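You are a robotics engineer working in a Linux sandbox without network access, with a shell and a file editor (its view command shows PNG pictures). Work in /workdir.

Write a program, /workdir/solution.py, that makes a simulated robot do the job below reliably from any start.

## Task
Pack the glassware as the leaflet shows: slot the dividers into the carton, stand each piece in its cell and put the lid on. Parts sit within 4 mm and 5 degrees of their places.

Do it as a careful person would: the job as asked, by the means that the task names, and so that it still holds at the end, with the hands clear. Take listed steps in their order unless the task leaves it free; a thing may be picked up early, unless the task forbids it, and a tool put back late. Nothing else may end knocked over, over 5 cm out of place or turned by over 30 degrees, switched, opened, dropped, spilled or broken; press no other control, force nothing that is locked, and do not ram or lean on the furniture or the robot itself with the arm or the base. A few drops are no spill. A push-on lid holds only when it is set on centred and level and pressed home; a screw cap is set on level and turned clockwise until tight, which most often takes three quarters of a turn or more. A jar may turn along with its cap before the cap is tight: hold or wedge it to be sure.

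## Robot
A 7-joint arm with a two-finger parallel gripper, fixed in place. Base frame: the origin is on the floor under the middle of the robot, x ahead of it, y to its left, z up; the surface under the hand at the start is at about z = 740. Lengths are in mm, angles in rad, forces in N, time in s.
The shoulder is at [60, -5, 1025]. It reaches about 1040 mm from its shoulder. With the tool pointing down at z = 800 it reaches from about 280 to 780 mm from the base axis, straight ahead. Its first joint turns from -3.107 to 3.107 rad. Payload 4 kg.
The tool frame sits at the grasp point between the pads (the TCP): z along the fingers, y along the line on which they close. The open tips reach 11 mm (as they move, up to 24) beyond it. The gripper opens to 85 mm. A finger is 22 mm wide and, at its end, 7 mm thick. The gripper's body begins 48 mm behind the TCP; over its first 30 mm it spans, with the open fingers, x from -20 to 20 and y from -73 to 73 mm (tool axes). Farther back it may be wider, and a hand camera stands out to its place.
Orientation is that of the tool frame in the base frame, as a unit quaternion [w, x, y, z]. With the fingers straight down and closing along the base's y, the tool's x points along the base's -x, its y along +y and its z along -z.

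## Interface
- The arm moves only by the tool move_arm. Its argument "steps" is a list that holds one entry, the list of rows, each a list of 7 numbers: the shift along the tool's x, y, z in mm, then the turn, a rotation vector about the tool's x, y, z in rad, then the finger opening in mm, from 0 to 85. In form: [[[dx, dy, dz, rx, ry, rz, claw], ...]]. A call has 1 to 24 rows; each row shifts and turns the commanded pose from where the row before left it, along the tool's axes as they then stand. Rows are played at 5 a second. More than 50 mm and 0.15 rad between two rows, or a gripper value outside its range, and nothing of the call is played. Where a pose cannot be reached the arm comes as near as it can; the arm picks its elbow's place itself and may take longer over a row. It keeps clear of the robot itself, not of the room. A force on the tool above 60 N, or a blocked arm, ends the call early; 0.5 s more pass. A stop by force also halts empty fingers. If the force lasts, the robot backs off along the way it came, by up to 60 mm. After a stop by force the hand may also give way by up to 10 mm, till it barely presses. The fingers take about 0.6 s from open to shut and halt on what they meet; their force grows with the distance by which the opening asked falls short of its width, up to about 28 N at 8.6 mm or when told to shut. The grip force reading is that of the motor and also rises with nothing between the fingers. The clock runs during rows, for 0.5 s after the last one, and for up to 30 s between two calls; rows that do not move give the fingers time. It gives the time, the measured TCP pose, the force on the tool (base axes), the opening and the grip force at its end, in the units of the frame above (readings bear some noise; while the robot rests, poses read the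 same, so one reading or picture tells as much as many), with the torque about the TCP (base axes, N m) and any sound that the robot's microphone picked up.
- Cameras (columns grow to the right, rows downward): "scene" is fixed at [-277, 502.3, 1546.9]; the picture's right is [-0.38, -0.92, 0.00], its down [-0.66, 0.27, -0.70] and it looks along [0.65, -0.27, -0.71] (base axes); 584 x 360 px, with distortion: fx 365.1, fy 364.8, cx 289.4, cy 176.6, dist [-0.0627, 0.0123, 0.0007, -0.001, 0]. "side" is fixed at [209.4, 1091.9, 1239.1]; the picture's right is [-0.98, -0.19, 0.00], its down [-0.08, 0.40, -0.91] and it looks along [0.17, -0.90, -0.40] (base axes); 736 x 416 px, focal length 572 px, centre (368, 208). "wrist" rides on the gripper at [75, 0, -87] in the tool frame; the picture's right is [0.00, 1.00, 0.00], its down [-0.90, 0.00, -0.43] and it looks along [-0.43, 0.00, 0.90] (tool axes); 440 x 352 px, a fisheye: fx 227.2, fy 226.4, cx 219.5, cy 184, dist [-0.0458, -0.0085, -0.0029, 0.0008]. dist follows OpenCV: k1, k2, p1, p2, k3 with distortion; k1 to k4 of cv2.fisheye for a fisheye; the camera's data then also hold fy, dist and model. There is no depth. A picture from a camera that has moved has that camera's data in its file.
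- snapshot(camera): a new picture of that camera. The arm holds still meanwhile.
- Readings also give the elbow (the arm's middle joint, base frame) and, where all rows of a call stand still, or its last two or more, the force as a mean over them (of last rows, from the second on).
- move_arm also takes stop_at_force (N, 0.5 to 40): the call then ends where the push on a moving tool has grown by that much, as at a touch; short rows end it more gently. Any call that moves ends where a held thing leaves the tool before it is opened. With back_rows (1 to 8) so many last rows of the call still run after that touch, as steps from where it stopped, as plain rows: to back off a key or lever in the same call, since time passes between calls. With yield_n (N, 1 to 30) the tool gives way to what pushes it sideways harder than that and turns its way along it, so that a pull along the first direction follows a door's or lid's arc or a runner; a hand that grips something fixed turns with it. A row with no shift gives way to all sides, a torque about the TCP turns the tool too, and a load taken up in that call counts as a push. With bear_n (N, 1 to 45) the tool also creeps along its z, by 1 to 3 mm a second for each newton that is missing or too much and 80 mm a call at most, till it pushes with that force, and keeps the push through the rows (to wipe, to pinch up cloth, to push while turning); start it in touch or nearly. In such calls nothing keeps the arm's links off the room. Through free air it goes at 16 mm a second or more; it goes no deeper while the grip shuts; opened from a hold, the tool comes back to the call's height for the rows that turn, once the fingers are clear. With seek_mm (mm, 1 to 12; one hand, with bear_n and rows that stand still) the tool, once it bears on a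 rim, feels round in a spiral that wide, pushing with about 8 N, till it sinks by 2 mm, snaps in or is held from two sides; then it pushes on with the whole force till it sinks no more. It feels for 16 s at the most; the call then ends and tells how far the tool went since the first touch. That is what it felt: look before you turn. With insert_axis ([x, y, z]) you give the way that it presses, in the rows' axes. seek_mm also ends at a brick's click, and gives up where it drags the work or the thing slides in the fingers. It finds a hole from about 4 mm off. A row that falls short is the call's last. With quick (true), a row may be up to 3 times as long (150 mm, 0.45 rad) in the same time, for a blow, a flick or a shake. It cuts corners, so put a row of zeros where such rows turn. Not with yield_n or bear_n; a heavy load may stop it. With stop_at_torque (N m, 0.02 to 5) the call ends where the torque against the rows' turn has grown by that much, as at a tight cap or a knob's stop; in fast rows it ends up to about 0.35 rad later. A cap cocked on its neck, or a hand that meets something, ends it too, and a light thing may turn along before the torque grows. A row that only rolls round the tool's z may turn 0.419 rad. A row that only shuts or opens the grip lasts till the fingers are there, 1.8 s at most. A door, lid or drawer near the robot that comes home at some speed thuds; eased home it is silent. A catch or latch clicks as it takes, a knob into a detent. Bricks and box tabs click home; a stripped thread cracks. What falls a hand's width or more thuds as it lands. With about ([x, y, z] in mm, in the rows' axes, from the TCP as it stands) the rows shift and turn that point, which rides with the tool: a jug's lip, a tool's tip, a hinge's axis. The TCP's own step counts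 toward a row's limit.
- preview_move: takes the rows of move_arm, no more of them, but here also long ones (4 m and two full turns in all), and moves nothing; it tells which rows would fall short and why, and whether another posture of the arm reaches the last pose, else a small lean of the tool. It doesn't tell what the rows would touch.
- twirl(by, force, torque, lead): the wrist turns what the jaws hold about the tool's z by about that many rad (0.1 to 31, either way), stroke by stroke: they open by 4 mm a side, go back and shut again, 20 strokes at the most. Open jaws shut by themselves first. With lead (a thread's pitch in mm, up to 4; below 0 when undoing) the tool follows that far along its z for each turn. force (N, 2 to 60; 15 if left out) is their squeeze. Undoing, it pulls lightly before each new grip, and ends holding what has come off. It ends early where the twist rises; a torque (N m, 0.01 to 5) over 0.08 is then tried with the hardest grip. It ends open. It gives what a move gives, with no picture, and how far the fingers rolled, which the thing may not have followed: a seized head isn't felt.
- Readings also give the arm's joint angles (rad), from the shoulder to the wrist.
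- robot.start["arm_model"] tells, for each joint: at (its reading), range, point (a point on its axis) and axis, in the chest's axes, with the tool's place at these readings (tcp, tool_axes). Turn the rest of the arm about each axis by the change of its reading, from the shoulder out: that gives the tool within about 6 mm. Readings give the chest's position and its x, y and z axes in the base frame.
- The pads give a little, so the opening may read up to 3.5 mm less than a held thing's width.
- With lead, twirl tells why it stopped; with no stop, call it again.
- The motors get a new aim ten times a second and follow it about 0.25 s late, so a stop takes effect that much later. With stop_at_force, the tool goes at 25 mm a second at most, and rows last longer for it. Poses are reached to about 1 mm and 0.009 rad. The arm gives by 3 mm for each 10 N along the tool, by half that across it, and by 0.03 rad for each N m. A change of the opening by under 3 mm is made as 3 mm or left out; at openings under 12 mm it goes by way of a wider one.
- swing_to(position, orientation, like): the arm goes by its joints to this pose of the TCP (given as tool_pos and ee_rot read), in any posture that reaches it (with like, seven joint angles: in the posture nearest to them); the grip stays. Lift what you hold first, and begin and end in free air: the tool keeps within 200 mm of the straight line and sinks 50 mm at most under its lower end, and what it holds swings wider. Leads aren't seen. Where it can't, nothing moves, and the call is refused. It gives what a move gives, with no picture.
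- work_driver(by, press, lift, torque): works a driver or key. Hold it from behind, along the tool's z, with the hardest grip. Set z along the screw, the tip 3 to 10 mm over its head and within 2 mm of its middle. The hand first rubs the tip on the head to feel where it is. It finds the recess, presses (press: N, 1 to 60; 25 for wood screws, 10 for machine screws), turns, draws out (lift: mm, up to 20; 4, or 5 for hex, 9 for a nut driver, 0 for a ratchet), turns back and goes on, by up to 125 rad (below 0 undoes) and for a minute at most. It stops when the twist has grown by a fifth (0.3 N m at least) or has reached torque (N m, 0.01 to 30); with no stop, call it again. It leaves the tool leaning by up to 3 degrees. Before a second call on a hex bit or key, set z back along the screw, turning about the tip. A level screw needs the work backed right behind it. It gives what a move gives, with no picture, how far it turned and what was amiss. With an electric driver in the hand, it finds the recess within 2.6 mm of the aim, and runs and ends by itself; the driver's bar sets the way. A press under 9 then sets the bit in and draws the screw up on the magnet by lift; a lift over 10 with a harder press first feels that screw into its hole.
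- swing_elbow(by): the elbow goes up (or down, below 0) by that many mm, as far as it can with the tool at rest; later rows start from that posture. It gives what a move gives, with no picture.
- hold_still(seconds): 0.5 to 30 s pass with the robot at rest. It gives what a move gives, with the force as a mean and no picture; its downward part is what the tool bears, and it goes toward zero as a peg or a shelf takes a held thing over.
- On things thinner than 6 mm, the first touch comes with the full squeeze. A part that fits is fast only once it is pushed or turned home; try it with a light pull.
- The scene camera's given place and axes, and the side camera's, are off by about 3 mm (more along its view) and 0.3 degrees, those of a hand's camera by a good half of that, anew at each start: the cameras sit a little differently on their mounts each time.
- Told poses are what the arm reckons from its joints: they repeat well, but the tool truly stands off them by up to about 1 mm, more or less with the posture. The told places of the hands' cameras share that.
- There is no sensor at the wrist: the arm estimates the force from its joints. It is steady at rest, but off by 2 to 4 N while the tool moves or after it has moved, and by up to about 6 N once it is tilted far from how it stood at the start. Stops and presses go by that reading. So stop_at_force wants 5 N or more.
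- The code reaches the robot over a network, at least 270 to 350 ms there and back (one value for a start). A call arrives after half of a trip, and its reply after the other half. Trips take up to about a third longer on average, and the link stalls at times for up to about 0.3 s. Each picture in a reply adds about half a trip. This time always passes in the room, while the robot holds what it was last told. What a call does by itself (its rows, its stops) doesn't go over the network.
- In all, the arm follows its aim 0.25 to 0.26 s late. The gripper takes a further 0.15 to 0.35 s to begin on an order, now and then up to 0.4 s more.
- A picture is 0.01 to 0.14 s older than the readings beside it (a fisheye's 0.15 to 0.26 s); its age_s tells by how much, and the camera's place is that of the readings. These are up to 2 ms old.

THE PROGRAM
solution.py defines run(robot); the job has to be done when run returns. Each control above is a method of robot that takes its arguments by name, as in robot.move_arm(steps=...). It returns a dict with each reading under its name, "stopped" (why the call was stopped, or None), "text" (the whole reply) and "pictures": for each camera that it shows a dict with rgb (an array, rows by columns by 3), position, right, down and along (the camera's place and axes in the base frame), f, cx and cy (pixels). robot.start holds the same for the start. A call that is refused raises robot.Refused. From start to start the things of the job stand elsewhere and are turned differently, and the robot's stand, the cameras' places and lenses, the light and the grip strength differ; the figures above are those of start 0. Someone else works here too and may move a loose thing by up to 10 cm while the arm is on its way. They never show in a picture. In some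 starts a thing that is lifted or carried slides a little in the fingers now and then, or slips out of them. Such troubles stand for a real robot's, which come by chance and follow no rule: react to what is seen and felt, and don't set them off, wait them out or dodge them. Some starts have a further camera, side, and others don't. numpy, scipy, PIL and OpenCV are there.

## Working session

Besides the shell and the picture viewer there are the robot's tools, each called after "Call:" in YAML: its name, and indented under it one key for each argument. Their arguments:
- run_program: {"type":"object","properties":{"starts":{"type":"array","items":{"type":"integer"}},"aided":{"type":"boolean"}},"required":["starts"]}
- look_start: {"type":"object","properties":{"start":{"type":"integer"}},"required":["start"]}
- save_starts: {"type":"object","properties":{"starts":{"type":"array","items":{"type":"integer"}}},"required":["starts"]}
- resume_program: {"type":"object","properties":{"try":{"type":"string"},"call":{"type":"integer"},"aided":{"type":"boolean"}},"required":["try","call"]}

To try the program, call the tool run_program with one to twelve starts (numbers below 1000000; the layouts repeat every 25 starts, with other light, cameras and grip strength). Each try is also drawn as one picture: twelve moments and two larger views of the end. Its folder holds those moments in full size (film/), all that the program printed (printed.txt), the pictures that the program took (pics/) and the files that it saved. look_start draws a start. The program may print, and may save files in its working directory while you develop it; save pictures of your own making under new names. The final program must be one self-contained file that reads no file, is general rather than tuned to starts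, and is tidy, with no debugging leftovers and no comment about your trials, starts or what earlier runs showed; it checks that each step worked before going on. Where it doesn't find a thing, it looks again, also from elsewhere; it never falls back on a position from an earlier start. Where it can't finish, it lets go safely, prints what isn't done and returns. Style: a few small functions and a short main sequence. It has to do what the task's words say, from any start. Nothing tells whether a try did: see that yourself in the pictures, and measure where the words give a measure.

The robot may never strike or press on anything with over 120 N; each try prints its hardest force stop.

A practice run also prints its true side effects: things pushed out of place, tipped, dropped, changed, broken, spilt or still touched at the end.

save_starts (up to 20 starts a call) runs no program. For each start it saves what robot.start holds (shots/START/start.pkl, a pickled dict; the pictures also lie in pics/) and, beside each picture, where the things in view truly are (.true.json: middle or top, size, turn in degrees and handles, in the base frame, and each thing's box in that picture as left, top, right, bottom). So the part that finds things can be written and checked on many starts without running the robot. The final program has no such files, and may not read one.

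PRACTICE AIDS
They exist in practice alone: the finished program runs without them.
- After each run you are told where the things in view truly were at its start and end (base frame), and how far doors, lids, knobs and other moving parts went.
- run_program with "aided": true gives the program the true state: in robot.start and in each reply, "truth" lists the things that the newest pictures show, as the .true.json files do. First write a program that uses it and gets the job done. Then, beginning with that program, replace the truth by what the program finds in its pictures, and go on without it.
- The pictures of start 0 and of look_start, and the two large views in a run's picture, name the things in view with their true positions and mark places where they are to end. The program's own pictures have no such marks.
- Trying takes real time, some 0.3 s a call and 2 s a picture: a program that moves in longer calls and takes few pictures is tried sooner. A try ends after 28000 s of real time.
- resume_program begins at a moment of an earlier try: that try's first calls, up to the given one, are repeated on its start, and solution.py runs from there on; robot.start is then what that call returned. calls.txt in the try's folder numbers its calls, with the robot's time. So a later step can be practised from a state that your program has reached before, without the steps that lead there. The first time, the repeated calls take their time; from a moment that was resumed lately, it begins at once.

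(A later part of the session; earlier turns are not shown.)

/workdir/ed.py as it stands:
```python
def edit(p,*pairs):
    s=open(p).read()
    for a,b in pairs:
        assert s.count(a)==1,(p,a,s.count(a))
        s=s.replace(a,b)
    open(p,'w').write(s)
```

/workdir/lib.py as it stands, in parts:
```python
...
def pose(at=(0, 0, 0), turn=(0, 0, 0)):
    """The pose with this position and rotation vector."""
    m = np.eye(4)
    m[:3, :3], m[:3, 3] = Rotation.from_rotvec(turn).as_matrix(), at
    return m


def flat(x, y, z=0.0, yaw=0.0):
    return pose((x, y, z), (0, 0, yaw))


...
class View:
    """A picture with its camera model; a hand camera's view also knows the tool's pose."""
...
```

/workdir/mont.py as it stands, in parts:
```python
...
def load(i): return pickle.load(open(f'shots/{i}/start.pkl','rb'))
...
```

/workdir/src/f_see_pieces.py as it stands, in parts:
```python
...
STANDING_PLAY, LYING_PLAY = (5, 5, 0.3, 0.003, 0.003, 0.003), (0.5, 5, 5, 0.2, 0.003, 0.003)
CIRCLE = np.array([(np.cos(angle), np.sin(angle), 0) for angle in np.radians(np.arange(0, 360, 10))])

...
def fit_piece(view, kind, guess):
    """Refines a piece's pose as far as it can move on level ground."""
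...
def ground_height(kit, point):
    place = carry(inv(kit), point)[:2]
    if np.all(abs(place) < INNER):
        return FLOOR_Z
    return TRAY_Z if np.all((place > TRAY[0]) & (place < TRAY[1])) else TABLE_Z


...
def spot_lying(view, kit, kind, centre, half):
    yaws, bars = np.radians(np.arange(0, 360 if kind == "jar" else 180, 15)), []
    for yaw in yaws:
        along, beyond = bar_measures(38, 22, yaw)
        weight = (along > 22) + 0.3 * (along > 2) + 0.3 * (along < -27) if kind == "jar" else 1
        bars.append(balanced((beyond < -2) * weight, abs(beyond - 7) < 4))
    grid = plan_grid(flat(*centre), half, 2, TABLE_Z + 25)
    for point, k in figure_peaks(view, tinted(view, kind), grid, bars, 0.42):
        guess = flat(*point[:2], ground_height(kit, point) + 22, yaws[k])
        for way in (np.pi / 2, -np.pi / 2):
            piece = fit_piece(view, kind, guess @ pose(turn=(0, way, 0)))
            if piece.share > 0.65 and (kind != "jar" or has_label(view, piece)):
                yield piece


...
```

```bash
cd /workdir && cat src/a_base.py src/b_fit.py
```

```text
"""Packs the glassware: dividers into the carton, each piece into its cell, the lid on top.

Poses are 4x4 matrices in mm. The kit frame has its origin under the middle of the carton,
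x along the carton, y away from the divider racks, and z as in the base frame.
"""
import itertools
from contextlib import suppress
from dataclasses import dataclass

import cv2
import numpy as np
from numpy.linalg import inv, norm
from scipy.ndimage import gaussian_filter1d
from scipy.spatial.transform import Rotation

# Measures of the kit (mm).
TABLE_Z, TRAY_Z, FLOOR_Z, RIM_Z = 740.0, 754.0, 758.0, 807.0
PITCH, INNER, WALL = 57.0, (112.5, 84.0), 9.0
TRAY = ((-440.0, -225.0), (400.0, 120.0))
STRIP_HEIGHT, PIECE_HEIGHT = 56.0, 76.0
RADII = {"jar": (21.0, 21.0), "glass": (20.2, 22.5), "beaker": (19.4, 23.0)}
RIM_RADII = {"glass": 21.2, "beaker": 21.6}
RACKS = [(235, 0, -150), (235, 0, -190), (178, 285, -200), (178, 285, -165), (178, 285, -130)]
DIVIDER_TOP = FLOOR_Z + STRIP_HEIGHT
LID_HALF, LID_HEIGHT, LID_SEAT, HANDLE_HALF, HANDLE_HEIGHT = (126.0, 97.5), 66.0, 840.0, (50.0, 8.0), 25.0
LEAFLET_WIDTH, LEAFLET_DEPTH, LEAFLET_HEIGHT, LEAFLET_LEAN = 430.0, 190.0, 257.0, 0.547
BLOCKS = [((*TRAY[0], 0), (*TRAY[1], TRAY_Z)), ((-135, -107, 0), (135, 107, TRAY_Z + 20)),
          ((-122, -93, 0), (122, 93, DIVIDER_TOP)),
          ((-100, -202, 0), (-76, -138, TRAY_Z + 14)), ((76, -202, 0), (100, -138, TRAY_Z + 14))]

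# Where to look for pieces and for the lid, and where they can be set down between two grips.
LOOKOUTS = [(-230, -170), (-430, -130), (-430, 100), (-260, 110), (-230, -30), (0, -180), (0, 0), (-340, -10),
            (-580, -60), (-350, 240), (-560, 150), (-550, -200), (-350, -200), (-150, -190), (-60, 150), (200, -160)]
LID_LOOKOUTS = [(320, 20), (250, -30), (400, 60), (300, -150), (0, 0), (150, 0), (-300, 0)]
RESTS = [(0, -175), *itertools.product((-220, -290, -360), (-150, -80, -10, 60))]
LID_ROOM = (155, -108)

# The height at which the tool and its load pass over everything, and the openings that take in a piece.
SAFE_Z, WIDE, NARROW = 935.0, 62.0, 50.0

# The leaflet: the place and heading of each divider, and the cells of each kind of piece.
SLOTS = [(0, 28.5, 0), (0, -28.5, 0), (0, 0, np.pi / 2), (-57, 0, np.pi / 2), (57, 0, np.pi / 2)]
CELLS = ([("jar", x, 0) for x in (85.5, 28.5, -28.5, -85.5)]
         + [("glass", x, y) for x in (28.5, -28.5) for y in (57, -57)]
         + [("beaker", x, y) for x in (85.5, -85.5) for y in (57, -57)])

# The mast on the robot's stand, and the furthest turn of the first joint toward it.
MAST, MAST_BEARING = (-58.0, 165.0), 1.4


class Trouble(Exception):
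    """A step could not be done."""


# ---------------------------------------------------------------- geometry

def pose(at=(0, 0, 0), turn=(0, 0, 0)):
    """The pose with this position and rotation vector."""
    m = np.eye(4)
    m[:3, :3], m[:3, 3] = Rotation.from_rotvec(turn).as_matrix(), at
    return m


def flat(x, y, z=0.0, yaw=0.0):
    return pose((x, y, z), (0, 0, yaw))


def downward(at, yaw, lean=0.0):
    """A tool pose with the fingers down and the camera on the side of yaw, leaning that way."""
    return flat(*at, yaw) @ pose(turn=(np.pi, 0, 0)) @ pose(turn=(0, lean, 0))


def raised(m, by):
    return pose((0, 0, by)) @ m


def aloft(m):
    return raised(m, max(SAFE_Z - m[2, 3], 0))


def apart(a, b):
    """The level distance between two points."""
    return norm(np.subtract(a[:2], b[:2]))


def carry(m, points):
    return np.asarray(points, float) @ m[:3, :3].T + m[:3, 3]


def turn_of(m):
    return Rotation.from_matrix(m[:3, :3]).as_rotvec()


def yaw_of(m):
    return np.arctan2(m[1, 0], m[0, 0])


def wrap(angle, period=2 * np.pi):
    return (angle + period / 2) % period - period / 2


def unit(v):
    return v / (norm(v, axis=-1, keepdims=True) + 1e-9)


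def tip_reach(opening):
    """How far the finger tips reach beyond the TCP; they swing on links of 57 mm."""
    return 0.92 * np.sqrt(57.15 ** 2 - (opening / 2 - 4.9) ** 2) - 28.6


def pinch(frame, depth, width):
    """The tool's pose whose tips, shut to this width, end depth beyond the frame's origin."""
    return frame @ pose((0, 0, depth - tip_reach(width)))


def box_points(low, high, step=1e3):
    axes = [np.linspace(a, b, 2 + int(abs(b - a) / step)) for a, b in zip(low, high)]
    return np.stack(np.meshgrid(*axes), -1).reshape(-1, 3)


# ---------------------------------------------------------------- pictures

def without_cast(rgb):
    """The picture with the colour of its light taken out, judged by all that is nearly grey."""
    lit = rgb[(rgb[..., 1] > 25) & (rgb[..., 1] < 220)]
    shades = lit / lit[:, 1:2]
    greys = shades[abs(shades - 1).max(1) < 0.22]
    return rgb / np.median(greys, axis=0) if len(greys) > 500 else rgb


class View:
    """A picture with its camera model; a hand camera's view also knows the tool's pose."""

    def __init__(self, picture, tool=None, mount=None, opening=85.0):
        self.cam, self.rgb = picture, without_cast(picture["rgb"].astype(np.float32))
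        told = np.eye(4)
        told[:3] = np.column_stack([picture[k] for k in ("right", "down", "along", "position")])
        self.pose, self.tool = told if tool is None else tool @ mount, tool
        self.light = self.rgb @ np.float32([0.6, 0.4, 0.0])
        r, g, b = np.moveaxis(self.rgb, 2, 0)
        self.tint = {"jar": np.maximum(r - 1.35 * np.maximum(g, b), 0), "glass": np.maximum(g - np.maximum(r, b), 0),
                     "beaker": np.maximum(b - r - 2 * np.maximum(g - b, 0), -10), "brown": np.maximum(r - b, 0)}
        self.mask = np.zeros(self.light.shape, np.uint8)
        self.mask[3:-3, 3:-3] = 1
        if tool is not None:
            self.hide_hand(opening)

    def hide_hand(self, opening):
        rows, columns = np.indices(self.mask.shape)
        self.mask[np.hypot(columns - self.cam["cx"], rows - self.cam["cy"]) > 0.95 * self.cam["f"]] = 0
        half, tip = opening / 2, tip_reach(opening)
        finger = box_points((-12, half - 0.5, tip - 45), (12, half + 11, tip + 1))
        links = np.vstack([box_points((-20, half - 2, tip - 44), (20, half + 30, tip - 40)),
                           box_points((-20, 4, -70), (20, 90, -62))])
        for part, side in itertools.product((finger, links), (1, -1)):
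            corners = self.project(carry(self.tool, part * (1, side, 1)))
            cv2.fillConvexPoly(self.mask, cv2.convexHull(corners.astype(np.int32)), 0)
        self.mask[int(0.88 * len(self.mask)):] = 0

    def project(self, points):
        """Pixels of points of the base frame."""
        x, y, z = np.moveaxis((points - self.pose[:3, 3]) @ self.pose[:3, :3], -1, 0)
        k = self.cam.get("dist", np.zeros(5))
        if self.cam.get("model") == "fisheye":
            r = np.hypot(x, y) + 1e-9
            t = np.minimum(np.arctan2(r, z), 1.5)
            scale = t * np.polyval([*k[3::-1], 1], t * t) / r
            a, b = x * scale, y * scale
        else:
            a, b = x / np.maximum(z, 1), y / np.maximum(z, 1)
            r2 = np.minimum(a * a + b * b, 2)
            scale = np.polyval([k[4], k[1], k[0], 1], r2)
            a, b = (a * scale + 2 * k[2] * a * b + k[3] * (r2 + 2 * a * a),
                    b * scale + 2 * k[3] * a * b + k[2] * (r2 + 2 * b * b))
        f = self.cam["f"]
        return np.stack([self.cam["cx"] + f * a, self.cam["cy"] + self.cam.get("fy", f) * b], -1)

    def sample(self, image, points):
        """The image's values at a 2-d array of points, and whether each is in sight."""
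        pixels = self.project(points).astype(np.float32)
        return (cv2.remap(image, pixels, None, cv2.INTER_LINEAR),
                cv2.remap(self.mask, pixels, None, cv2.INTER_NEAREST))


def plan_grid(centre, half, step, z):
    """A square of points on a level plane, along the axes of the pose centre."""
    x, y = np.meshgrid(*[np.arange(-half, half + step / 2, step)] * 2)
    points = carry(centre, np.dstack([x, y, 0 * x]))
    points[..., 2] = z
    return points


def bright_lines(view, grid, step):
    """How much each point of the grid stands out as a narrow bright line."""
    light, seen = view.sample(view.light, grid)
    light = np.log(light + 15)
    ridge = cv2.GaussianBlur(light, (0, 0), 2 / step) - cv2.GaussianBlur(light, (0, 0), 7 / step)
    return np.clip(ridge, -0.08, 0.08) * cv2.erode(seen, np.ones((5, 5)))


def search_lines(views, lines, centre, half, step, z, yaws):
    """The pose within half of centre at which a level figure of bright lines fits best, and its score."""
    rim = int((norm(lines, axis=-1).max() + 20) / step)
    grid = plan_grid(centre, half + rim * step, step, z)
    ridges = sum(bright_lines(v, grid, step) for v in views) / len(views)
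    best = (None, -np.inf)
    for yaw in yaws:
        figure = np.zeros((2 * rim + 1,) * 2, np.float32)
        ends = (np.asarray(lines) @ flat(0, 0, yaw=yaw)[:2, :2].T / step + rim) * 16
        cv2.polylines(figure, ends.round().astype(np.int32), False, 1, shift=4)
        figure = cv2.GaussianBlur(figure / figure.sum(), (0, 0), 2 / step)
        figure -= cv2.GaussianBlur(figure, (0, 0), 7 / step)
        _, score, _, (column, row) = cv2.minMaxLoc(cv2.matchTemplate(ridges, figure, cv2.TM_CCORR))
        if score > best[1]:
            best = flat(*grid[row + rim, column + rim, :2], yaw=yaw_of(centre) + yaw), score
    return best


def bar_measures(half_length, half_width, yaw):
    """On a grid of 2 mm: how far each point is along a bar, and how far beyond its outline."""
    x, y = np.meshgrid(*[np.arange(-half_length - 16, half_length + 17, 2.0)] * 2)
    along, across = x * np.cos(yaw) + y * np.sin(yaw), y * np.cos(yaw) - x * np.sin(yaw)
    return along, np.maximum(abs(along) - half_length, abs(across) - half_width)


def balanced(inside, outside):
    return np.float32(inside / inside.sum() - outside / outside.sum())


def figure_peaks(view, image, grid, figures, least):
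    """The points of the grid where one of the figures of weights fits the image best, and which one."""
    plan, seen = view.sample(image, grid)
    scores = np.array([cv2.filter2D(plan, -1, figure) for figure in figures])
    best = scores.max(0) * cv2.erode(seen, np.ones((15, 15)))
    peaks = np.argwhere((best > least) & (best == cv2.dilate(best, np.ones((13, 13)))))
    return [(grid[r, c], scores[:, r, c].argmax()) for r, c in sorted(peaks, key=lambda p: -best[tuple(p)])[:10]]


def kit_lines():
    x, y = np.add(INNER, WALL / 2)
    rim = [((-x, s * y), (x, s * y)) for s in (1, -1)] + [((s * x, -y), (s * x, y)) for s in (1, -1)]
    return np.array(rim + [((x - length / 2, y), (x + length / 2, y)) for length, x, y in RACKS])


# ---------------------------------------------------------------- fitting edges

DARK_LINE, RISE, BRIGHT_LINE = range(3)


def edge(a, b, count, kind, side=(0, 0, 0)):
    """Samples of a straight edge: point, tangent, the way to its brighter side, and its kind."""
    a, b = np.asarray(a, float), np.asarray(b, float)
    points = a + (np.arange(count)[:, None] + 0.5) / count * (b - a)
    return np.hstack([points, np.tile([*unit(b - a), *side, kind], (count, 1))])


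def match(view, image, edges, place, reach):
    """Finds each edge sample within reach pixels across its direction: points, pixels, normals."""
    at, ahead, beside = (view.project(carry(place, edges[:, :3] + d)) for d in (0, edges[:, 3:6], edges[:, 6:9]))
    along = unit(ahead - at)
    across = along[:, ::-1] * (-1, 1)
    across *= np.where(((beside - at) * across).sum(1) < 0, -1, 1)[:, None]
    shifts = np.arange(-reach - 4, reach + 4.1, 0.25)
    lines = (at[:, None] + shifts[:, None] * across[:, None]).astype(np.float32)
    profile = sum(cv2.remap(image, lines + np.float32(k * along[:, None]), None, cv2.INTER_CUBIC) for k in (-1, 0, 1))
    slope = 4 * gaussian_filter1d(profile / 3, 3, axis=1, order=1)
    bend = 25 * gaussian_filter1d(profile / 3, 5, axis=1, order=2)
    fit = np.choose(edges[:, 9:].astype(int), [bend, slope, -bend])[:, 15:-15]
    peaks = (fit[:, 1:-1] >= fit[:, :-2]) & (fit[:, 1:-1] >= fit[:, 2:])
    best = np.argmax(peaks * fit[:, 1:-1] * (1 - 0.5 * (shifts[16:-16] / reach) ** 2), axis=1) + 1
    before, top, after = (fit[np.arange(len(fit)), best + k] for k in (-1, 0, 1))
    shift = shifts[15 + best] + 0.125 * (before - after) / np.minimum(before - 2 * top + after, -1e-9)
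    seen = cv2.remap(view.mask, lines[:, 12:-12], None, cv2.INTER_NEAREST).all(1) & (norm(ahead - at, axis=1) > 0.15)
    good = seen & (top > 2) & (top >= before) & (top >= after)
    return edges[good, :3], (at + shift[:, None] * across)[good], across[good], seen.sum()


def fit_edges(views, outline, place, spread, reaches=(6, 4, 2.5, 2), image=lambda view: view.light):
    """Finds the numbers x, each about zero within its spread, that lay a model on the pictures.

    place(x, view) is the model's pose and outline(camera) its edges as seen from that point of the
    model's frame. Returns x and the share of the edges in sight that were met within a pixel.
    """
    spread = np.asarray(spread, float)
    x = np.zeros(len(spread))

    def misses(x):
        return np.concatenate([((v.project(carry(place(x, v), points)) - pixels) * across).sum(1)
                               for v, (points, pixels, across, _) in zip(views, found)])

    for reach in reaches:
        found = [match(v, image(v), outline((inv(place(x, v)) @ v.pose)[:3, 3]), place(x, v), reach) for v in views]
        for _ in range(4):
            miss = misses(x)
            weight = 3 / np.hypot(1, miss / (0.2 * reach))
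            slopes = np.column_stack([(misses(x + 1e-3 * d) - miss) * 1e3 for d in np.diag(spread)])
            x = x - spread * np.linalg.lstsq(np.vstack([slopes * weight[:, None], np.eye(len(x))]),
                                             np.r_[miss * weight, x / spread], rcond=None)[0]
    return x, np.sum(abs(misses(x)) < 1) / max(sum(f[3] for f in found), 20)
```

```bash
cd /workdir && cat src/c_arm.py src/d_kit.py src/e_dividers.py
```

```text
# ---------------------------------------------------------------- the arm

class Arm:
    """Moves the tool to poses of the base frame and takes pictures."""

    def __init__(self, robot):
        self.robot, self.state, self.claw, self.source = robot, robot.start, 85.0, None
        model, chest = robot.start["arm_model"], pose(robot.start["chest position"])
        chest[:3, :3] = np.transpose(robot.start["chest axes"])
        self.home = chest @ pose(model["tcp"], Rotation.from_matrix(np.transpose(model["tool_axes"])).as_rotvec())
        self.angles, self.limits = np.array(model["at"]), np.array(model["range"])
        self.pivots, self.axes = carry(chest, model["point"]), unit(np.array(model["axis"]) @ chest[:3, :3].T)
        self.aim, self.mount = self.home, inv(self.home) @ View(robot.start["pictures"]["wrist"]).pose

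    @property
    def tool(self):
        return pose(self.state["tool_pos"], Rotation.from_quat(np.roll(self.state["ee_rot"], -1)).as_rotvec())

    @property
    def width(self):
        return self.state["grip_width"]

    def bearing(self, m):
        return np.arctan2(*(m[:2, 3] - self.pivots[0, :2])[::-1])

    def twist(self, m):
        """How far the camera's side is turned from pointing away from the robot; the wrist cannot pass pi."""
        return wrap(np.arctan2(m[0, 1], -m[1, 1]) - self.bearing(m))

    def chain(self, angles):
        """The tool's pose at these joint angles, and each joint's pivot and axis."""
        m, pivots, axes = np.eye(4), [], []
        for pivot, axis, turn in zip(self.pivots, self.axes,
                                     Rotation.from_rotvec(self.axes * (angles - self.angles)[:, None]).as_matrix()):
            pivots.append(carry(m, pivot))
            axes.append(m[:3, :3] @ axis)
            m = m @ np.block([[turn, (pivot - turn @ pivot)[:, None]], [np.eye(4)[3:]]])
        return m @ self.home, np.array(pivots), np.array(axes)

    def posture(self, target):
        """Joint angles with the elbow up that reach the target with room to spare, or None."""
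        low, high = self.limits[:, 0] + 0.1, self.limits[:, 1] - 0.1
        low[3], low[5], high[0] = 0.3, 0.4, MAST_BEARING
        angles = np.array([self.bearing(target), 0.7, 0, 1.3, 0, 1.1, self.twist(target)])
        for _ in range(30):
            angles = np.clip(angles, low, high)
            m, pivots, axes = self.chain(angles)
            miss = np.r_[target[:3, 3] - m[:3, 3], 300 * turn_of(target @ inv(m))]
            if norm(miss) < 1:
                links = np.linspace([pivots[3], pivots[5]], [pivots[5], m[:3, 3]], 8)
                clear = norm(links[..., :2] - MAST, axis=-1).min() > 95 and norm((pivots[5] - pivots[0])[:2]) > 240
                return angles if clear else None
            slopes = np.vstack([np.cross(axes, m[:3, 3] - pivots).T, 300 * axes.T])
            push = slopes.T @ miss
            slopes[:, ((angles <= low) & (push < 0)) | ((angles >= high) & (push > 0))] = 0
            step = slopes.T @ np.linalg.solve(slopes @ slopes.T + 100 * np.eye(6), miss)
            angles = angles + step * min(1, 0.4 / abs(step).max())
        return None

    def reaches(self, *targets):
        return all(self.posture(target) is not None for target in targets)

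    def strain(self, target):
        """How near the wrist comes to the ends of its joints at this pose, from 0 to 1."""
        angles = self.posture(target)
        return 1.0 if angles is None else max(abs(angles[5] - 1.15) / 0.9, abs(angles[6]) / self.limits[6, 1])

    def line(self, a, b, step):
        """Poses one row apart from a to b, turning the way that the wrist allows."""
        swing = self.twist(b) - self.twist(a) + wrap(self.bearing(b) - self.bearing(a))
        rest = turn_of(inv(a) @ flat(0, 0, yaw=-swing) @ b)
        count = int(max(norm(b[:3, 3] - a[:3, 3]) / step, (abs(swing) + norm(rest)) / 0.14) * 0.999) + 1
        for t in np.arange(1, count + 1) / count:
            m = flat(0, 0, yaw=t * swing) @ a @ pose(turn=t * rest)
            m[:3, 3] = (1 - t) * a[:3, 3] + t * b[:3, 3]
            yield m

    def go(self, *targets, step=45.0, **guard):
        """Moves straight through the targets; only a guarded move may end early."""
        path = [self.aim]
        for target in targets:
            path += self.line(path[-1], target, step)
        for first in range(0, len(path) - 1, 24):
            part = path[first:first + 25]
            rows = [[*d[:3, 3], *turn_of(d), self.claw] for d in (inv(a) @ b for a, b in zip(part, part[1:]))]
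            if not self.arrived(self.robot.move_arm(steps=[np.array(rows).tolist()], **guard), part[-1]):
                if guard:
                    return
                raise Trouble("the arm was stopped on its way")

    def arrived(self, reply, target):
        """Takes in the reply to a move and tells whether the tool came to the target."""
        self.state = reply
        there = not reply["stopped"] and norm((self.tool - target)[:3, 3]) < 6 + 0.7 * norm(reply["wrist_force"])
        self.aim = target if there else self.tool
        if not there: note('SHORT', self, inv(target) @ self.tool, reply["stopped"])
        return there

    def travel(self, target):
        """Goes to a pose through the free air over the bench, by the joints, which also puts the elbow up."""
        over = next((m for m in (aloft(target), target) if self.reaches(m)), None)
        if over is None:
            raise Trouble("a place is out of reach")
        self.rise()
        turn = np.roll(Rotation.from_matrix(over[:3, :3]).as_quat(), 1)
        try:
            self.arrived(self.robot.swing_to(position=over[:3, 3].tolist(), orientation=turn.tolist(),
                                             like=self.posture(over).tolist()), over)
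        except self.robot.Refused:
            note('REFUSED', self)
            self.go(over)
        if not np.allclose(self.aim, target):
            self.go(target, step=20)

    def rise(self):
        if self.aim[2, 3] < SAFE_Z - 5:
            self.go(aloft(self.aim), step=20)

    def lower(self, target, force=8):
        """Goes slowly to the target, stopping at a touch; tells how far short of it the tool is."""
        self.go(target, step=4, stop_at_force=force)
        return norm((self.tool - target)[:3, 3])

    def grip(self, opening):
        self.claw, self.source = float(opening), None
        self.go(self.aim)

    def take(self, target, width, name):
        """Lowers the open fingers onto a thing of this width and shuts them; remembers where it was taken."""
        if self.lower(target, 7) > 4:
            raise Trouble(f"the way to the {name} is blocked")
        self.grip(max(width - 16, 0))
        self.source, self.held_width = self.aim, width
        self.check_hold(name)

    @property
    def holding(self):
        return self.source is not None and abs(self.width - self.held_width) < 1.5 + 0.15 * self.held_width

    def check_hold(self, name):
        if not self.holding:
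            raise Trouble(f"the {name} is not in the fingers")

    def let_go(self):
        self.grip(min(self.width + 14, 85))

    def put_back(self):
        """Returns what the fingers hold to where it was taken, lets go and rises."""
        with suppress(Trouble):
            if self.holding:
                if apart(self.aim[:3, 3], self.source[:3, 3]) > 3:
                    self.rise()
                    self.go(aloft(self.source), step=25)
                self.lower(self.source, 12)
        with suppress(Trouble):
            if self.source is not None:
                self.let_go()
            self.rise()

    def look(self):
        picture = self.robot.snapshot(camera="wrist")["pictures"]["wrist"]
        return View(picture, self.tool, self.mount, self.width)

    def look_at(self, point, distance, yaw=None):
        """A view of the point from this distance, from as straight above as the arm reaches."""
        yaw = self.bearing(pose(point)) if yaw is None else yaw
        ways = itertools.product(np.arange(0, 1, 0.1), (0, 0.8, -0.8, 1.6, -1.6))
        for lean, turn in sorted(ways, key=lambda way: way[0] + 0.3 * abs(way[1])):
            target = downward(point, yaw + turn, lean) @ pose((0, 0, -distance))
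            if self.reaches(target):
                break
        self.travel(target)
        if self.claw < 85:
            self.grip(85)
        return self.look()


# ---------------------------------------------------------------- the carton

def carton_outline(camera, dividers=0):
    """The carton's rim in the kit frame, with its grooves, or else with the first so many dividers."""
    parts = [edge(*carry(flat(x, y, DIVIDER_TOP, yaw), np.outer((-1, 1), (length / 2 - 8, 0, 0))), 16, BRIGHT_LINE)
             for (length, _, _), (x, y, yaw) in zip(RACKS, SLOTS[:dividers])]
    for axis, side in itertools.product((0, 1), (1, -1)):
        out, along, up = side * np.eye(3)[axis], np.eye(3)[1 - axis], np.eye(3)[2]
        face, cells = out * INNER[axis] + up * RIM_Z, 3 + axis
        for k in np.arange(cells) - (cells - 1) / 2:
            a, b = (face + along * (k * PITCH + d) for d in (-20, 20))
            parts += [edge(a, b, 4, RISE, out), edge(a + WALL * out, b + WALL * out, 4, RISE, -out)]
        for k in np.arange(cells - 1) - (cells - 2) / 2 if dividers < (2, 5)[axis] else ():
            top = face + along * k * PITCH
            parts.append(edge(top + 1.5 * out, top + 4 * out, 2, DARK_LINE))
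            if unit(top - camera) @ out > 0.15:
                parts.append(edge(top - 45 * up, top - 3 * up, 8, DARK_LINE))
    return np.vstack(parts)


def fit_carton(views, kit, dividers=0, reaches=(6, 4, 2.5, 2)):
    """The kit frame that fits these views best, and the share of the carton's edges that agree."""
    x, share = fit_edges(views, lambda camera: carton_outline(camera, dividers), lambda x, view: kit @ flat(*x),
                         (10, 10, 1, 0.05), reaches)
    return kit @ flat(*x), share


def find_kit(arm):
    """Looks for the carton and the racks where the fixed cameras suggest them, then all round."""
    yaws = np.radians(np.arange(0, 360, 2.5))
    hints = [search_lines([View(picture)], kit_lines(), np.eye(4), 900, 4, RIM_Z, yaws)[0]
             for name, picture in arm.robot.start["pictures"].items() if name != "wrist"]
    places = [m for m in hints if 350 < norm(m[:2, 3]) < 850]
    for place in places + [flat(0, 0, yaw=a) @ flat(580, 0) for a in (0, 0.7, -0.7, 1.4, -1.4)]:
        view = arm.look_at((*place[:2, 3], RIM_Z), 270)
        kit, _ = search_lines([view], kit_lines(), place, 300, 3, RIM_Z, yaws)
        kit, share = fit_carton([view], kit, 0, (8, 6, 4, 2.5, 2))
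        if share > 0.5:
            return kit
    raise Trouble("the carton is not to be seen")


def calibrate(arm, kit):
    """Views the carton from three sides, which tells both its place and how the camera sits on the hand."""
    views = []
    for x, y, yaw, lean in ((-20, 0, np.pi, 0), (-80, 0, np.pi / 2, 0), (0, -60, np.pi / 2, 0.45),
                            (80, 0, np.pi / 2, 0), (20, 0, 0, 0)):
        arm.travel(kit @ downward((x, y, SAFE_Z), yaw, lean))
        views.append(arm.look())
    x, share = fit_edges(views, carton_outline,
                         lambda x, view: view.pose @ inv(pose(x[4:7], x[7:])) @ inv(view.pose) @ kit @ flat(*x[:4]),
                         (10, 10, 0.5, 0.05, 3, 3, 3, 0.005, 0.005, 0.005), (8, 6, 4, 2.5, 2, 2))
    if share < 0.5:
        raise Trouble("the carton is not clear in the pictures")
    arm.mount = arm.mount @ pose(x[4:7], x[7:])
    return kit @ flat(*x[:4])


# ---------------------------------------------------------------- the dividers

STRIP_GRASP = pinch(downward((0, 0, -10), 0, 0.35), 12, 3)


def fit_strip(views, length, guess, spread, reaches=(6, 4, 2.5, 2)):
    """The pose of the middle of a strip's top edge, and the share of that edge that agrees. Blur may widen it."""
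    def place(x):
        return guess @ pose(x[:3], (0, *x[3:5]))

    half = length / 2
    outline = np.vstack([edge((6 - half, 1.5 * s, 0), (half - 6, 1.5 * s, 0), 24, RISE, (0, -s, 0)) for s in (1, -1)]
                        + [edge((s * half, -0.3, -3), (s * half, 0.3, -3), 2, RISE, (-s, 0, 0)) for s in (1, -1)])
    x, share = fit_edges(views, lambda camera: outline, lambda x, view: place(x) @ np.diag([1, 1 + x[5], 1, 1]),
                         (*spread, 0.3), reaches)
    return place(x), share


def held_strip(view, length, held):
    """The held strip's pose in the tool's frame, as the view shows it."""
    strip, share = fit_strip([view], length, view.tool @ held, (4, 2, 0.1, 0.0003, 0.02))
    return inv(view.tool) @ strip, share


def propped(strip, place):
    """Whether a strip stands higher than it should in this place, be it at one end only."""
    return max(carry(inv(place) @ strip, [(-90, 0, 0), (90, 0, 0)])[:, 2]) > 6


def see_strip(arm, length, place):
    """The pose of the strip that stands at this place or is propped up there, or None."""
    right, above, left = (place @ flat(-40, aside, 85) @ STRIP_GRASP for aside in (-60, 0, 60))
    arm.claw, wide = 85.0, (10, 6, 4, 2.5, 2)
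    arm.travel(right if arm.reaches(right) else left)
    side = arm.look()
    arm.go(above, step=20)
    top = arm.look()
    guesses = [place @ pose((0, 0, (a + b) / 2), (0, (a - b) / length, 0))
               for a, b in itertools.product((0, 16, 32, 48), repeat=2)]
    strip, share = max((fit_strip([side, top], length, guess, (6, 4, 6, 0.06, 0.03), wide) for guess in guesses),
                       key=lambda fit: fit[1])
    note('strip', arm, share, inv(place) @ strip)
    if not propped(strip, place):
        strip, share = fit_strip([top], length, place, (4, 4, 0.1, 0.0003, 0.03), wide)
        note('  top', arm, share, inv(place) @ strip)
    return strip if share > 0.55 else None


def take_strip(arm, length, strip):
    """Grips a strip and returns its pose in the tool's frame. The grasp leans, which shows the far end."""
    arm.claw = 14.0
    arm.go(raised(strip @ STRIP_GRASP, 32), step=15)
    arm.take(strip @ STRIP_GRASP, 3, "divider")
    held = inv(arm.tool) @ strip
    gripped, _ = held_strip(arm.look(), length, held)
    return gripped @ flat(0.3 * (inv(gripped) @ held)[0, 3], 0)


def slot_pose(kit, number):
    x, y, yaw = SLOTS[number]
    return kit @ flat(x, y, DIVIDER_TOP, yaw)


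def insert_strip(bench, number, held):
    """Lowers the held strip into its grooves, feeling for them from side to side, and lets it go."""
    def tool(height, along=0.0, aside=0.0):
        return slot_pose(bench.kit, number) @ flat(along, aside, height - FLOOR_Z) @ inv(held)

    arm = bench.arm
    arm.rise()
    arm.go(aloft(tool(RIM_Z)), step=25)
    for along, sweep in ((0, 1.2), (1.2, 1.8), (-1.2, 1.8), (2.5, 2.5), (-2.5, 2.5)):
        arm.go(tool(DIVIDER_TOP + 10), step=15)
        arm.check_hold("divider")
        view = arm.look()
        bench.place_carton([view], number)
        seen, share = held_strip(view, RACKS[number][0], held)
        note('hover', arm, share, inv(held) @ seen)
        if share > 0.5:
            held = seen @ flat((inv(seen) @ held)[0, 3], 0)
        arm.go(tool(RIM_Z + 2, along), step=4)
        arm.go(*[tool(RIM_Z - 1.5, along, aside) for aside in (0, sweep, -sweep, 0)], step=0.6)
        if arm.lower(tool(RIM_Z - 8, along), 6) < 3:
            arm.lower(tool(FLOOR_Z - 1.5), 12)
            note('down', arm, norm((arm.tool - tool(FLOOR_Z - 1.5))[:3, 3]))
            arm.let_go()
            return
    raise Trouble("the divider does not go into its grooves")


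def seated(strip, slot):
    return strip is not None and not propped(strip, slot) and abs((inv(slot) @ strip)[1, 3]) < 3.5


def fit_divider(bench, number):
    """Slots in a divider. One that has left its rack is looked for in the carton, and set anew if it sits askew."""
    arm, (length, x, y), slot = bench.arm, RACKS[number], slot_pose(bench.kit, number)
    strip = see_strip(arm, length, bench.kit @ flat(x, y, TRAY_Z + STRIP_HEIGHT))
    if strip is None and (strip := see_strip(arm, length, slot)) is None:
        raise Trouble("the divider is neither in its rack nor in the carton")
    if not seated(strip, slot):
        insert_strip(bench, number, take_strip(arm, length, strip))
        slot = slot_pose(bench.kit, number)
        if not seated(see_strip(arm, length, slot), slot):
            raise Trouble("the divider is not down in its grooves")
```

```bash
cd /workdir && cat src/h_lid.py src/i_main.py; cat t66.py; cat t67.py; cat mkdb2.py; cat t60.py; cat build.sh final.sh
```

```text
# ---------------------------------------------------------------- the lid

def lid_outline(camera):
    """The silhouette of the lid, whose frame has its origin in the middle of the top and x along the handle."""
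    parts = []
    for axis, side in itertools.product((0, 1), (1, -1)):
        out, along = side * np.eye(3)[axis], (LID_HALF[1 - axis] - 8) * np.eye(3)[1 - axis]
        middle = out * LID_HALF[axis] - (0, 0, LID_HEIGHT * (camera @ out > LID_HALF[axis]))
        parts.append(edge(middle - along, middle + along, 24, RISE, -out))
    return np.vstack(parts)


def fit_lid(view, guess, spread=(8, 8, 4, 0.02, 0.02, 0.06), reaches=(12, 8, 6, 4, 2.5, 2)):
    x, share = fit_edges([view], lid_outline, lambda x, view: guess @ pose(x[:3], x[3:]), spread, reaches,
                         lambda view: view.tint["brown"])
    return guess @ pose(x[:3], x[3:]), share


def spot_lid(view, centre):
    """The lid's pose, found by its white handle, and the share of its outline that agrees."""
    yaws, top = np.radians(np.arange(0, 180, 7.5)), TRAY_Z + LID_HEIGHT
    bars = [balanced(beyond < -1, abs(beyond - 9) < 5) for _, beyond in (bar_measures(*HANDLE_HALF, y) for y in yaws)]
    grid = plan_grid(flat(*centre[:2]), 220, 2, top + HANDLE_HEIGHT)
    peaks = figure_peaks(view, np.log(view.rgb[..., 2] + 10), grid, bars, 0.3)
    fits = [fit_lid(view, flat(*point[:2], top, yaws[k])) for point, k in peaks]
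    return max(fits, key=lambda fit: fit[1], default=(None, 0))


def find_lid(bench):
    for x, y in LID_LOOKOUTS:
        point = carry(bench.kit, (x, y, TRAY_Z + LID_HEIGHT))
        lid, share = spot_lid(bench.arm.look_at(point, 230), point)
        note('lid', bench.arm, share, lid if lid is None else inv(bench.kit) @ lid)
        if share > 0.8:
            return lid
    raise Trouble("the lid is not to be seen")


def handle_grasp(lean, roll=0.0):
    return pinch(pose((0, 0, HANDLE_HEIGHT - 4), (roll, 0, 0)) @ downward((0, 0, 0), 0, lean), 11, 16)


def reach_lid(arm, lid):
    """The lid's pose either way round, with the lean and the least roll at which the hand reaches its handle."""
    ways = sorted((lid, lid @ flat(0, 0, yaw=np.pi)), key=lambda way: abs(arm.twist(way @ handle_grasp(0))))
    for roll, way, lean in itertools.product((0, 0.1, -0.1, 0.2, -0.2, 0.3, -0.3), ways, (0.35, 0.5, 0.65, 0.8)):
        if first_reached(arm, [way], inv(handle_grasp(lean, roll))) is not None:
            return way, lean, roll
    raise Trouble("the lid is out of reach")


def take_lid(arm, lid):
    """Shuts the fingers on the handle; returns the pose in the tool's frame that the lid takes once it hangs."""
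    lid, lean, roll = reach_lid(arm, lid)
    arm.claw = 45.0
    arm.travel(raised(lid @ handle_grasp(lean, roll), 40))
    near, share = fit_lid(arm.look(), lid, (3, 3, 1, 0.005, 0.005, 0.02), (6, 4, 2.5, 2))
    note('near', arm, share, inv(lid) @ near, lean, roll)
    if share < 0.6 or norm((near - lid)[:3, 3]) > 10:
        raise Trouble("the lid is not where it was seen")
    arm.take(near @ handle_grasp(lean, roll), 16, "lid's handle")
    return inv(handle_grasp(lean))


def clear_rack(bench, number):
    """Slides the lid aside if it leaves the fingers no room at this rack."""
    arm, lid = bench.arm, find_lid(bench)
    rack = carry(inv(lid) @ bench.kit, (*RACKS[number][1:], 0))[:2]
    gap = norm(np.maximum(abs(rack) - LID_HALF, 0))
    if gap < 33:
        take_lid(arm, lid)
        arm.lower(pose(bench.kit[:3, 1] * (39 - gap)) @ arm.aim, 15)
        arm.let_go()


def fetch_lid(bench):
    """Takes the lid. One that is too far off for a square grip is first set down as near as there is room."""
    arm, lid = bench.arm, find_lid(bench)
    if reach_lid(arm, lid)[2] != 0:
        corners = carry(inv(bench.kit) @ lid, box_points(-np.r_[LID_HALF, 0], np.r_[LID_HALF, 0]))
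        shift = pose(bench.kit[:3, :2] @ np.minimum(LID_ROOM - corners.min(0)[:2], 0))
        take_lid(arm, lid)
        arm.go(raised(arm.source, 45), raised(shift @ arm.source, 45), step=10)
        arm.lower(shift @ arm.source)
        arm.let_go()
        lid = find_lid(bench)
    return take_lid(arm, lid)


def put_lid(bench):
    """Sets the lid on the carton and presses it home."""
    arm, held = bench.arm, fetch_lid(bench)
    ways = [bench.kit @ flat(0, 0, LID_SEAT, yaw) for yaw in (0, np.pi)]
    seat = first_reached(arm, sorted(ways, key=lambda way: abs(arm.twist(way @ inv(held)))), held)
    if seat is None:
        raise Trouble("the carton is out of reach with the lid")
    arm.go(raised(arm.aim, 105), step=15)
    for x, y in ((0, 0), (1.5, 1.5), (-1.5, -1.5), (1.5, -1.5), (-1.5, 1.5)):
        arm.go(raised(seat, 82) @ inv(held), step=20)
        arm.check_hold("lid")
        view = arm.look()
        lid, share = fit_lid(view, view.tool @ held)
        note('over', arm, share, inv(view.tool @ held) @ lid)
        if share < 0.6:
            raise Trouble("the lid has turned in the fingers")
        held = inv(view.tool) @ lid
        arm.go(raised(seat, 72) @ flat(x, y) @ inv(held), step=5)
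        short = arm.lower(raised(seat, -2) @ flat(x, y) @ inv(held))
        note('down', arm, short)
        arm.check_hold("lid")
        if short < 10:
            break
    else:
        raise Trouble("the lid does not go down")
    arm.lower(raised(arm.aim, -12), 18)
    arm.go(arm.tool)
    arm.let_go()
    arm.rise()
    lid, share = fit_lid(arm.look_at(seat[:3, 3], 130, yaw_of(seat)), seat, reaches=(4, 2.5, 2))
    note('end', arm, share, inv(seat) @ lid)
    if share < 0.6 or norm((lid - seat)[:3, 3]) > 5 or norm(turn_of(inv(seat) @ lid)) > 0.06:
        raise Trouble("the lid is not home")


# ---------------------------------------------------------------- the job

def locate_kit(bench):
    bench.kit = calibrate(bench.arm, find_kit(bench.arm))


def place_divider(bench, number):
    if number == len(RACKS) - 1:
        clear_rack(bench, number)
    fit_divider(bench, number)


def view_carton(bench):
    """Views of the carton from both ends, which also renew its place."""
    views = [bench.arm.look_at(carry(bench.kit, (x, 0, RIM_Z)), 150, yaw_of(bench.kit) + yaw)
             for x, yaw in ((-20, 0), (20, np.pi))]
    bench.place_carton(views, len(SLOTS))
    return views


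def survey(bench):
    view_carton(bench)
    for x, y in LOOKOUTS[:5]:
        with suppress(Trouble):
            bench.look_over(carry(bench.kit, (x, y, 0)))


def check_cells(bench):
    """Looks that every piece still stands in its cell, and packs anew what does not."""
    views = view_carton(bench)
    for kind, x, y in CELLS:
        cell = bench.cell(x, y)
        note('  check', bench.arm, *[a for view in views for p in [fit_piece(view, kind, cell)] for a in (p.share, apart(p.at, cell[:3, 3]))])
        if not any(stands_in(fit_piece(view, kind, cell), cell) for view in views):
            bench.packed = [p for p in bench.packed if apart(p.at, cell[:3, 3]) > 20]
            bench.look_over(cell[:3, 3])
            pack_piece(bench, kind, x, y)


def attempt(bench, step, *args, tries=6):
    """Does a step; after a trouble it puts back what it holds and begins the step anew."""
    for left in reversed(range(tries)):
        try:
            return step(bench, *args)
        except (Trouble, bench.arm.robot.Refused):
            note('TROUBLE', bench.arm)
            bench.arm.put_back()
            if not left:
                raise


def run(robot):
    bench = Bench(Arm(robot))
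    steps = [("finding the carton", locate_kit),
             *((f"divider {k + 1}", place_divider, k) for k in range(len(SLOTS))),
             ("finding the pieces", survey),
             *((f"{cell[0]} {k % 4 + 1}", pack_piece, *cell) for k, cell in enumerate(CELLS)),
             ("checking the cells", check_cells),
             ("the lid", put_lid)]
    for done, (_, step, *args) in enumerate(steps):
        note('==', bench.arm, _, bench)
        try:
            attempt(bench, step, *args)
        except (Trouble, robot.Refused) as trouble:
            print(f"Stopped because {trouble}. Not done:", ", ".join(left[0] for left in steps[done:]))
            return
    print("The glassware is packed and the lid is on.")
exec(open('/workdir/t26.py').read().split("\nif __name__")[0])
DB=pickle.load(open('glasses.pkl','rb')); ims=[]
for name,n,what,cam,tool,mount,op,kind,P in DB:
    if what!=sys.argv[1]: continue
    v=View(cam,tool,mount,op); c=P[:3,3]
    a,b=fit_piece(v,kind,P),fit_piece(v,kind,P@pose(turn=(0,np.pi,0)))
    u,w=v.project(c); h=int(55*227/norm(c-v.pose[:3,3]))
    im=cv2.resize(cv2.getRectSubPix(dots(cam['rgb'][...,::-1].copy(),v,carry(P,[(0,0,50)])),(2*h,2*h),(float(u),float(w))),(130,130),interpolation=cv2.INTER_CUBIC)
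    cv2.putText(im,f'{name[9:]} {n}',(2,11),0,.4,(0,255,255),1);cv2.putText(im,f'{a.share:.2f} {b.share:.2f} {(inv(P)@v.pose)[2,3]:.0f}',(2,126),0,.4,(0,255,255),1); ims.append(im)
m.mont(ims,'v/a.png',12,1)
exec(open('/workdir/t26.py').read().split("\nif __name__")[0])
DB=pickle.load(open('glasses.pkl','rb'))
fp=fit_piece
def fit_piece(v,k,g):
    p=fp(v,k,g); d=inv(g)@p.pose; print('   ',round(p.share,2),d[:3,3].round(1),turn_of(d).round(2),(inv(P)@p.pose)[:3,2:].T.round(1)); return p
for name,n,what,cam,tool,mount,op,kind,P in DB:
    if what=='field' and (name[9:],n) in(('4006',69),('4008',71),('3020',64),('4012',79)):
        v=View(cam,tool,mount,op); K=getrun(name)[0]['kit']; print(name,n); list(spot_lying(v,K,kind,P[:2,3],200))
# views of lying glasses and beakers, with the pose that the program would find
exec(open('/workdir/t26.py').read().split("\nif __name__")[0])
import os,re
DB=[]
for d in sorted(glob.glob('runs/01[5-8]_*')+glob.glob('runs/02*')):
    if not os.path.exists(d+'/notes.txt'): continue
    txt=open(d+'/notes.txt').read()
    if 'g_(' not in txt and 'b_(' not in txt: continue
    L,V=getrun(d[5:]); K=L['kit'] if 'kit' in L else scene(L['start']%25)[1]; last=None
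    for l in txt.split('\n'):
        w=l.split()
        if len(w)<3 or w[2] not in('field','near') or int(w[1][1:])>=len(V): continue
        v=V[int(w[1][1:])]
        if w[2]=='field':
            last=None; c=(v.tool@pose((0,0,170)))[:3,3]
            for k,x,y in re.findall(r'([gb])_\((-?\d+),(-?\d+)\)',l):
                at=carry(K,(int(x),int(y),0)); kind={'g':'glass','b':'beaker'}[k]
                if apart(at,c)<25:
                    F=[p for p in spot_lying(v,K,kind,at[:2],40) if apart(p.at,at)<12]
                    if F: last=max(F,key=lambda p:p.trust); DB.append((d[5:],v.n,'field',v.cam,v.tool,inv(v.tool)@v.pose,v.e['opening'],kind,last.pose))
        elif last is not None and float(w[3])>.45 and apart(last.at,v.tool[:3,3])<90:
            DB.append((d[5:],v.n,'near',v.cam,v.tool,inv(v.tool)@v.pose,v.e['opening'],last.kind,last.pose)); last=None
pickle.dump(DB,open('glasses.pkl','wb')); print(len(DB))
exec(open('/workdir/t26.py').read().split("\nif __name__")[0])
DB=pickle.load(open('jars.pkl','rb'))
def ev(show=True):
  R=[];miss=0
  for name,n,what,cam,tool,mount,op,t,K in DB:
    v=View(cam,tool,mount,op); c=np.array(t['centre'],float); yaw=np.radians(t['yaw']+90)
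    if what=='field':
        F=[p for p in spot_lying(v,K,'jar',c[:2]+(7,-11),60) if apart(p.at,c)<30]
        p=max(F,key=lambda p:p.trust,default=None)
    else:
        ps=[fit_piece(v,'jar',flat(*(c+(1.5,-1.5,0)),yaw+w+.04)@pose(turn=(0,np.pi/2,0))) for w in (0,np.pi)]
        p=max([p for p in ps if has_label(v,p)] or ps,key=lambda p:p.share)
    if p is None:
        miss+=1
        if show: print(name,n,what,'MISS',carry(inv(K),c).round(),round(apart(c,v.pose[:3,3])))
        continue
    e=p.pose[:3,:3].T@(p.at-c); dy=wrap(np.arctan2(p.pose[1,2],p.pose[0,2])-yaw,np.pi)
    R.append((what=='near',p.share,e[2],e[1],dy*1000))
    if show and (p.share<.6 or abs(e[1:]).max()>3 or abs(dy)>.06): print(name,n,what,np.round(R[-1][1:],2),carry(inv(K),c).round(),round(apart(c,v.pose[:3,3])))
  R=np.array(R); print('miss',miss)
  for k in (0,1): print(k,(R[:,0]==k).sum(),R[R[:,0]==k,1:].mean(0),R[R[:,0]==k,1:].std(0),R[R[:,0]==k,1].min())
if __name__=='__main__': ev()
#!/bin/bash
cd /workdir; cat src/*.py > lib.py
if [ -n "$1" ]; then cat lib.py dev_log.py $1 > solution.py; else cp lib.py solution.py; fi
python3 -m py_compile solution.py
#!/bin/bash
# builds the clean solution.py
cd /workdir; cat src/*.py | grep -vE '^\s*(if [^:]*: )?note\(' > solution.py
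python3 -m py_compile solution.py; grep -nE 'note\(|LOG|dump' solution.py; awk 'length>120{print FILENAME": "FNR" "length}' solution.py; wc -l solution.py
```

```bash
cd /workdir && python3 - <<'E'
from ed import edit
edit('src/f_see_pieces.py',
("""        guess = flat(*point[:2], ground_height(kit, point) + 22, yaws[k])
        for way in (np.pi / 2, -np.pi / 2):
            piece = fit_piece(view, kind, guess @ pose(turn=(0, way, 0)))
""","""        guess = flat(*point[:2], ground_height(kit, point) + 22, yaws[k]) @ pose(turn=(0, np.pi / 2, 0))
        rough = fit_piece(view, kind, guess).pose
        for way in (rough, rough @ END_FOR_END):
            piece = fit_piece(view, kind, way)
"""),
("""CIRCLE = np.array""","""END_FOR_END = pose(turn=(np.pi, 0, 0))
CIRCLE = np.array"""))
E
./build.sh x_none.py; time python3 mkdb2.py; python3 - <<'E'
exec(open('/workdir/t26.py').read().split("\nif __name__")[0])
DB=pickle.load(open('glasses.pkl','rb'))
for name,n,what,cam,tool,mount,op,kind,P in DB:
    v=View(cam,tool,mount,op)
    a,b=fit_piece(v,kind,P),fit_piece(v,kind,P@END_FOR_END)
    if a.share-b.share<0.15: print(name,n,what,kind,round(a.share,2),round(b.share,2))
E
```

```text
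157
015_start123 68 field glass 0.94 0.81
016_start120 58 near glass 0.94 0.84
016_start418 68 field glass 0.89 0.83
017_start1017 62 field glass 0.88 0.75
018_start2022 57 field glass 0.97 0.82
020_start3016 74 field glass 0.93 0.79
020_start3018 68 field glass 0.93 0.81
020_start3020 63 near glass 0.79 0.83
021_start4008 71 field glass 0.9 0.79
021_start4019 63 near glass 0.85 0.71
real	3m10.998s
user	2m59.985s
sys	0m5.865s
```

```bash
cd /workdir && python3 t66.py field && cp v/a.png v/f.png && python3 t66.py near && cp v/a.png v/n.png
```

```text
(no output)
```

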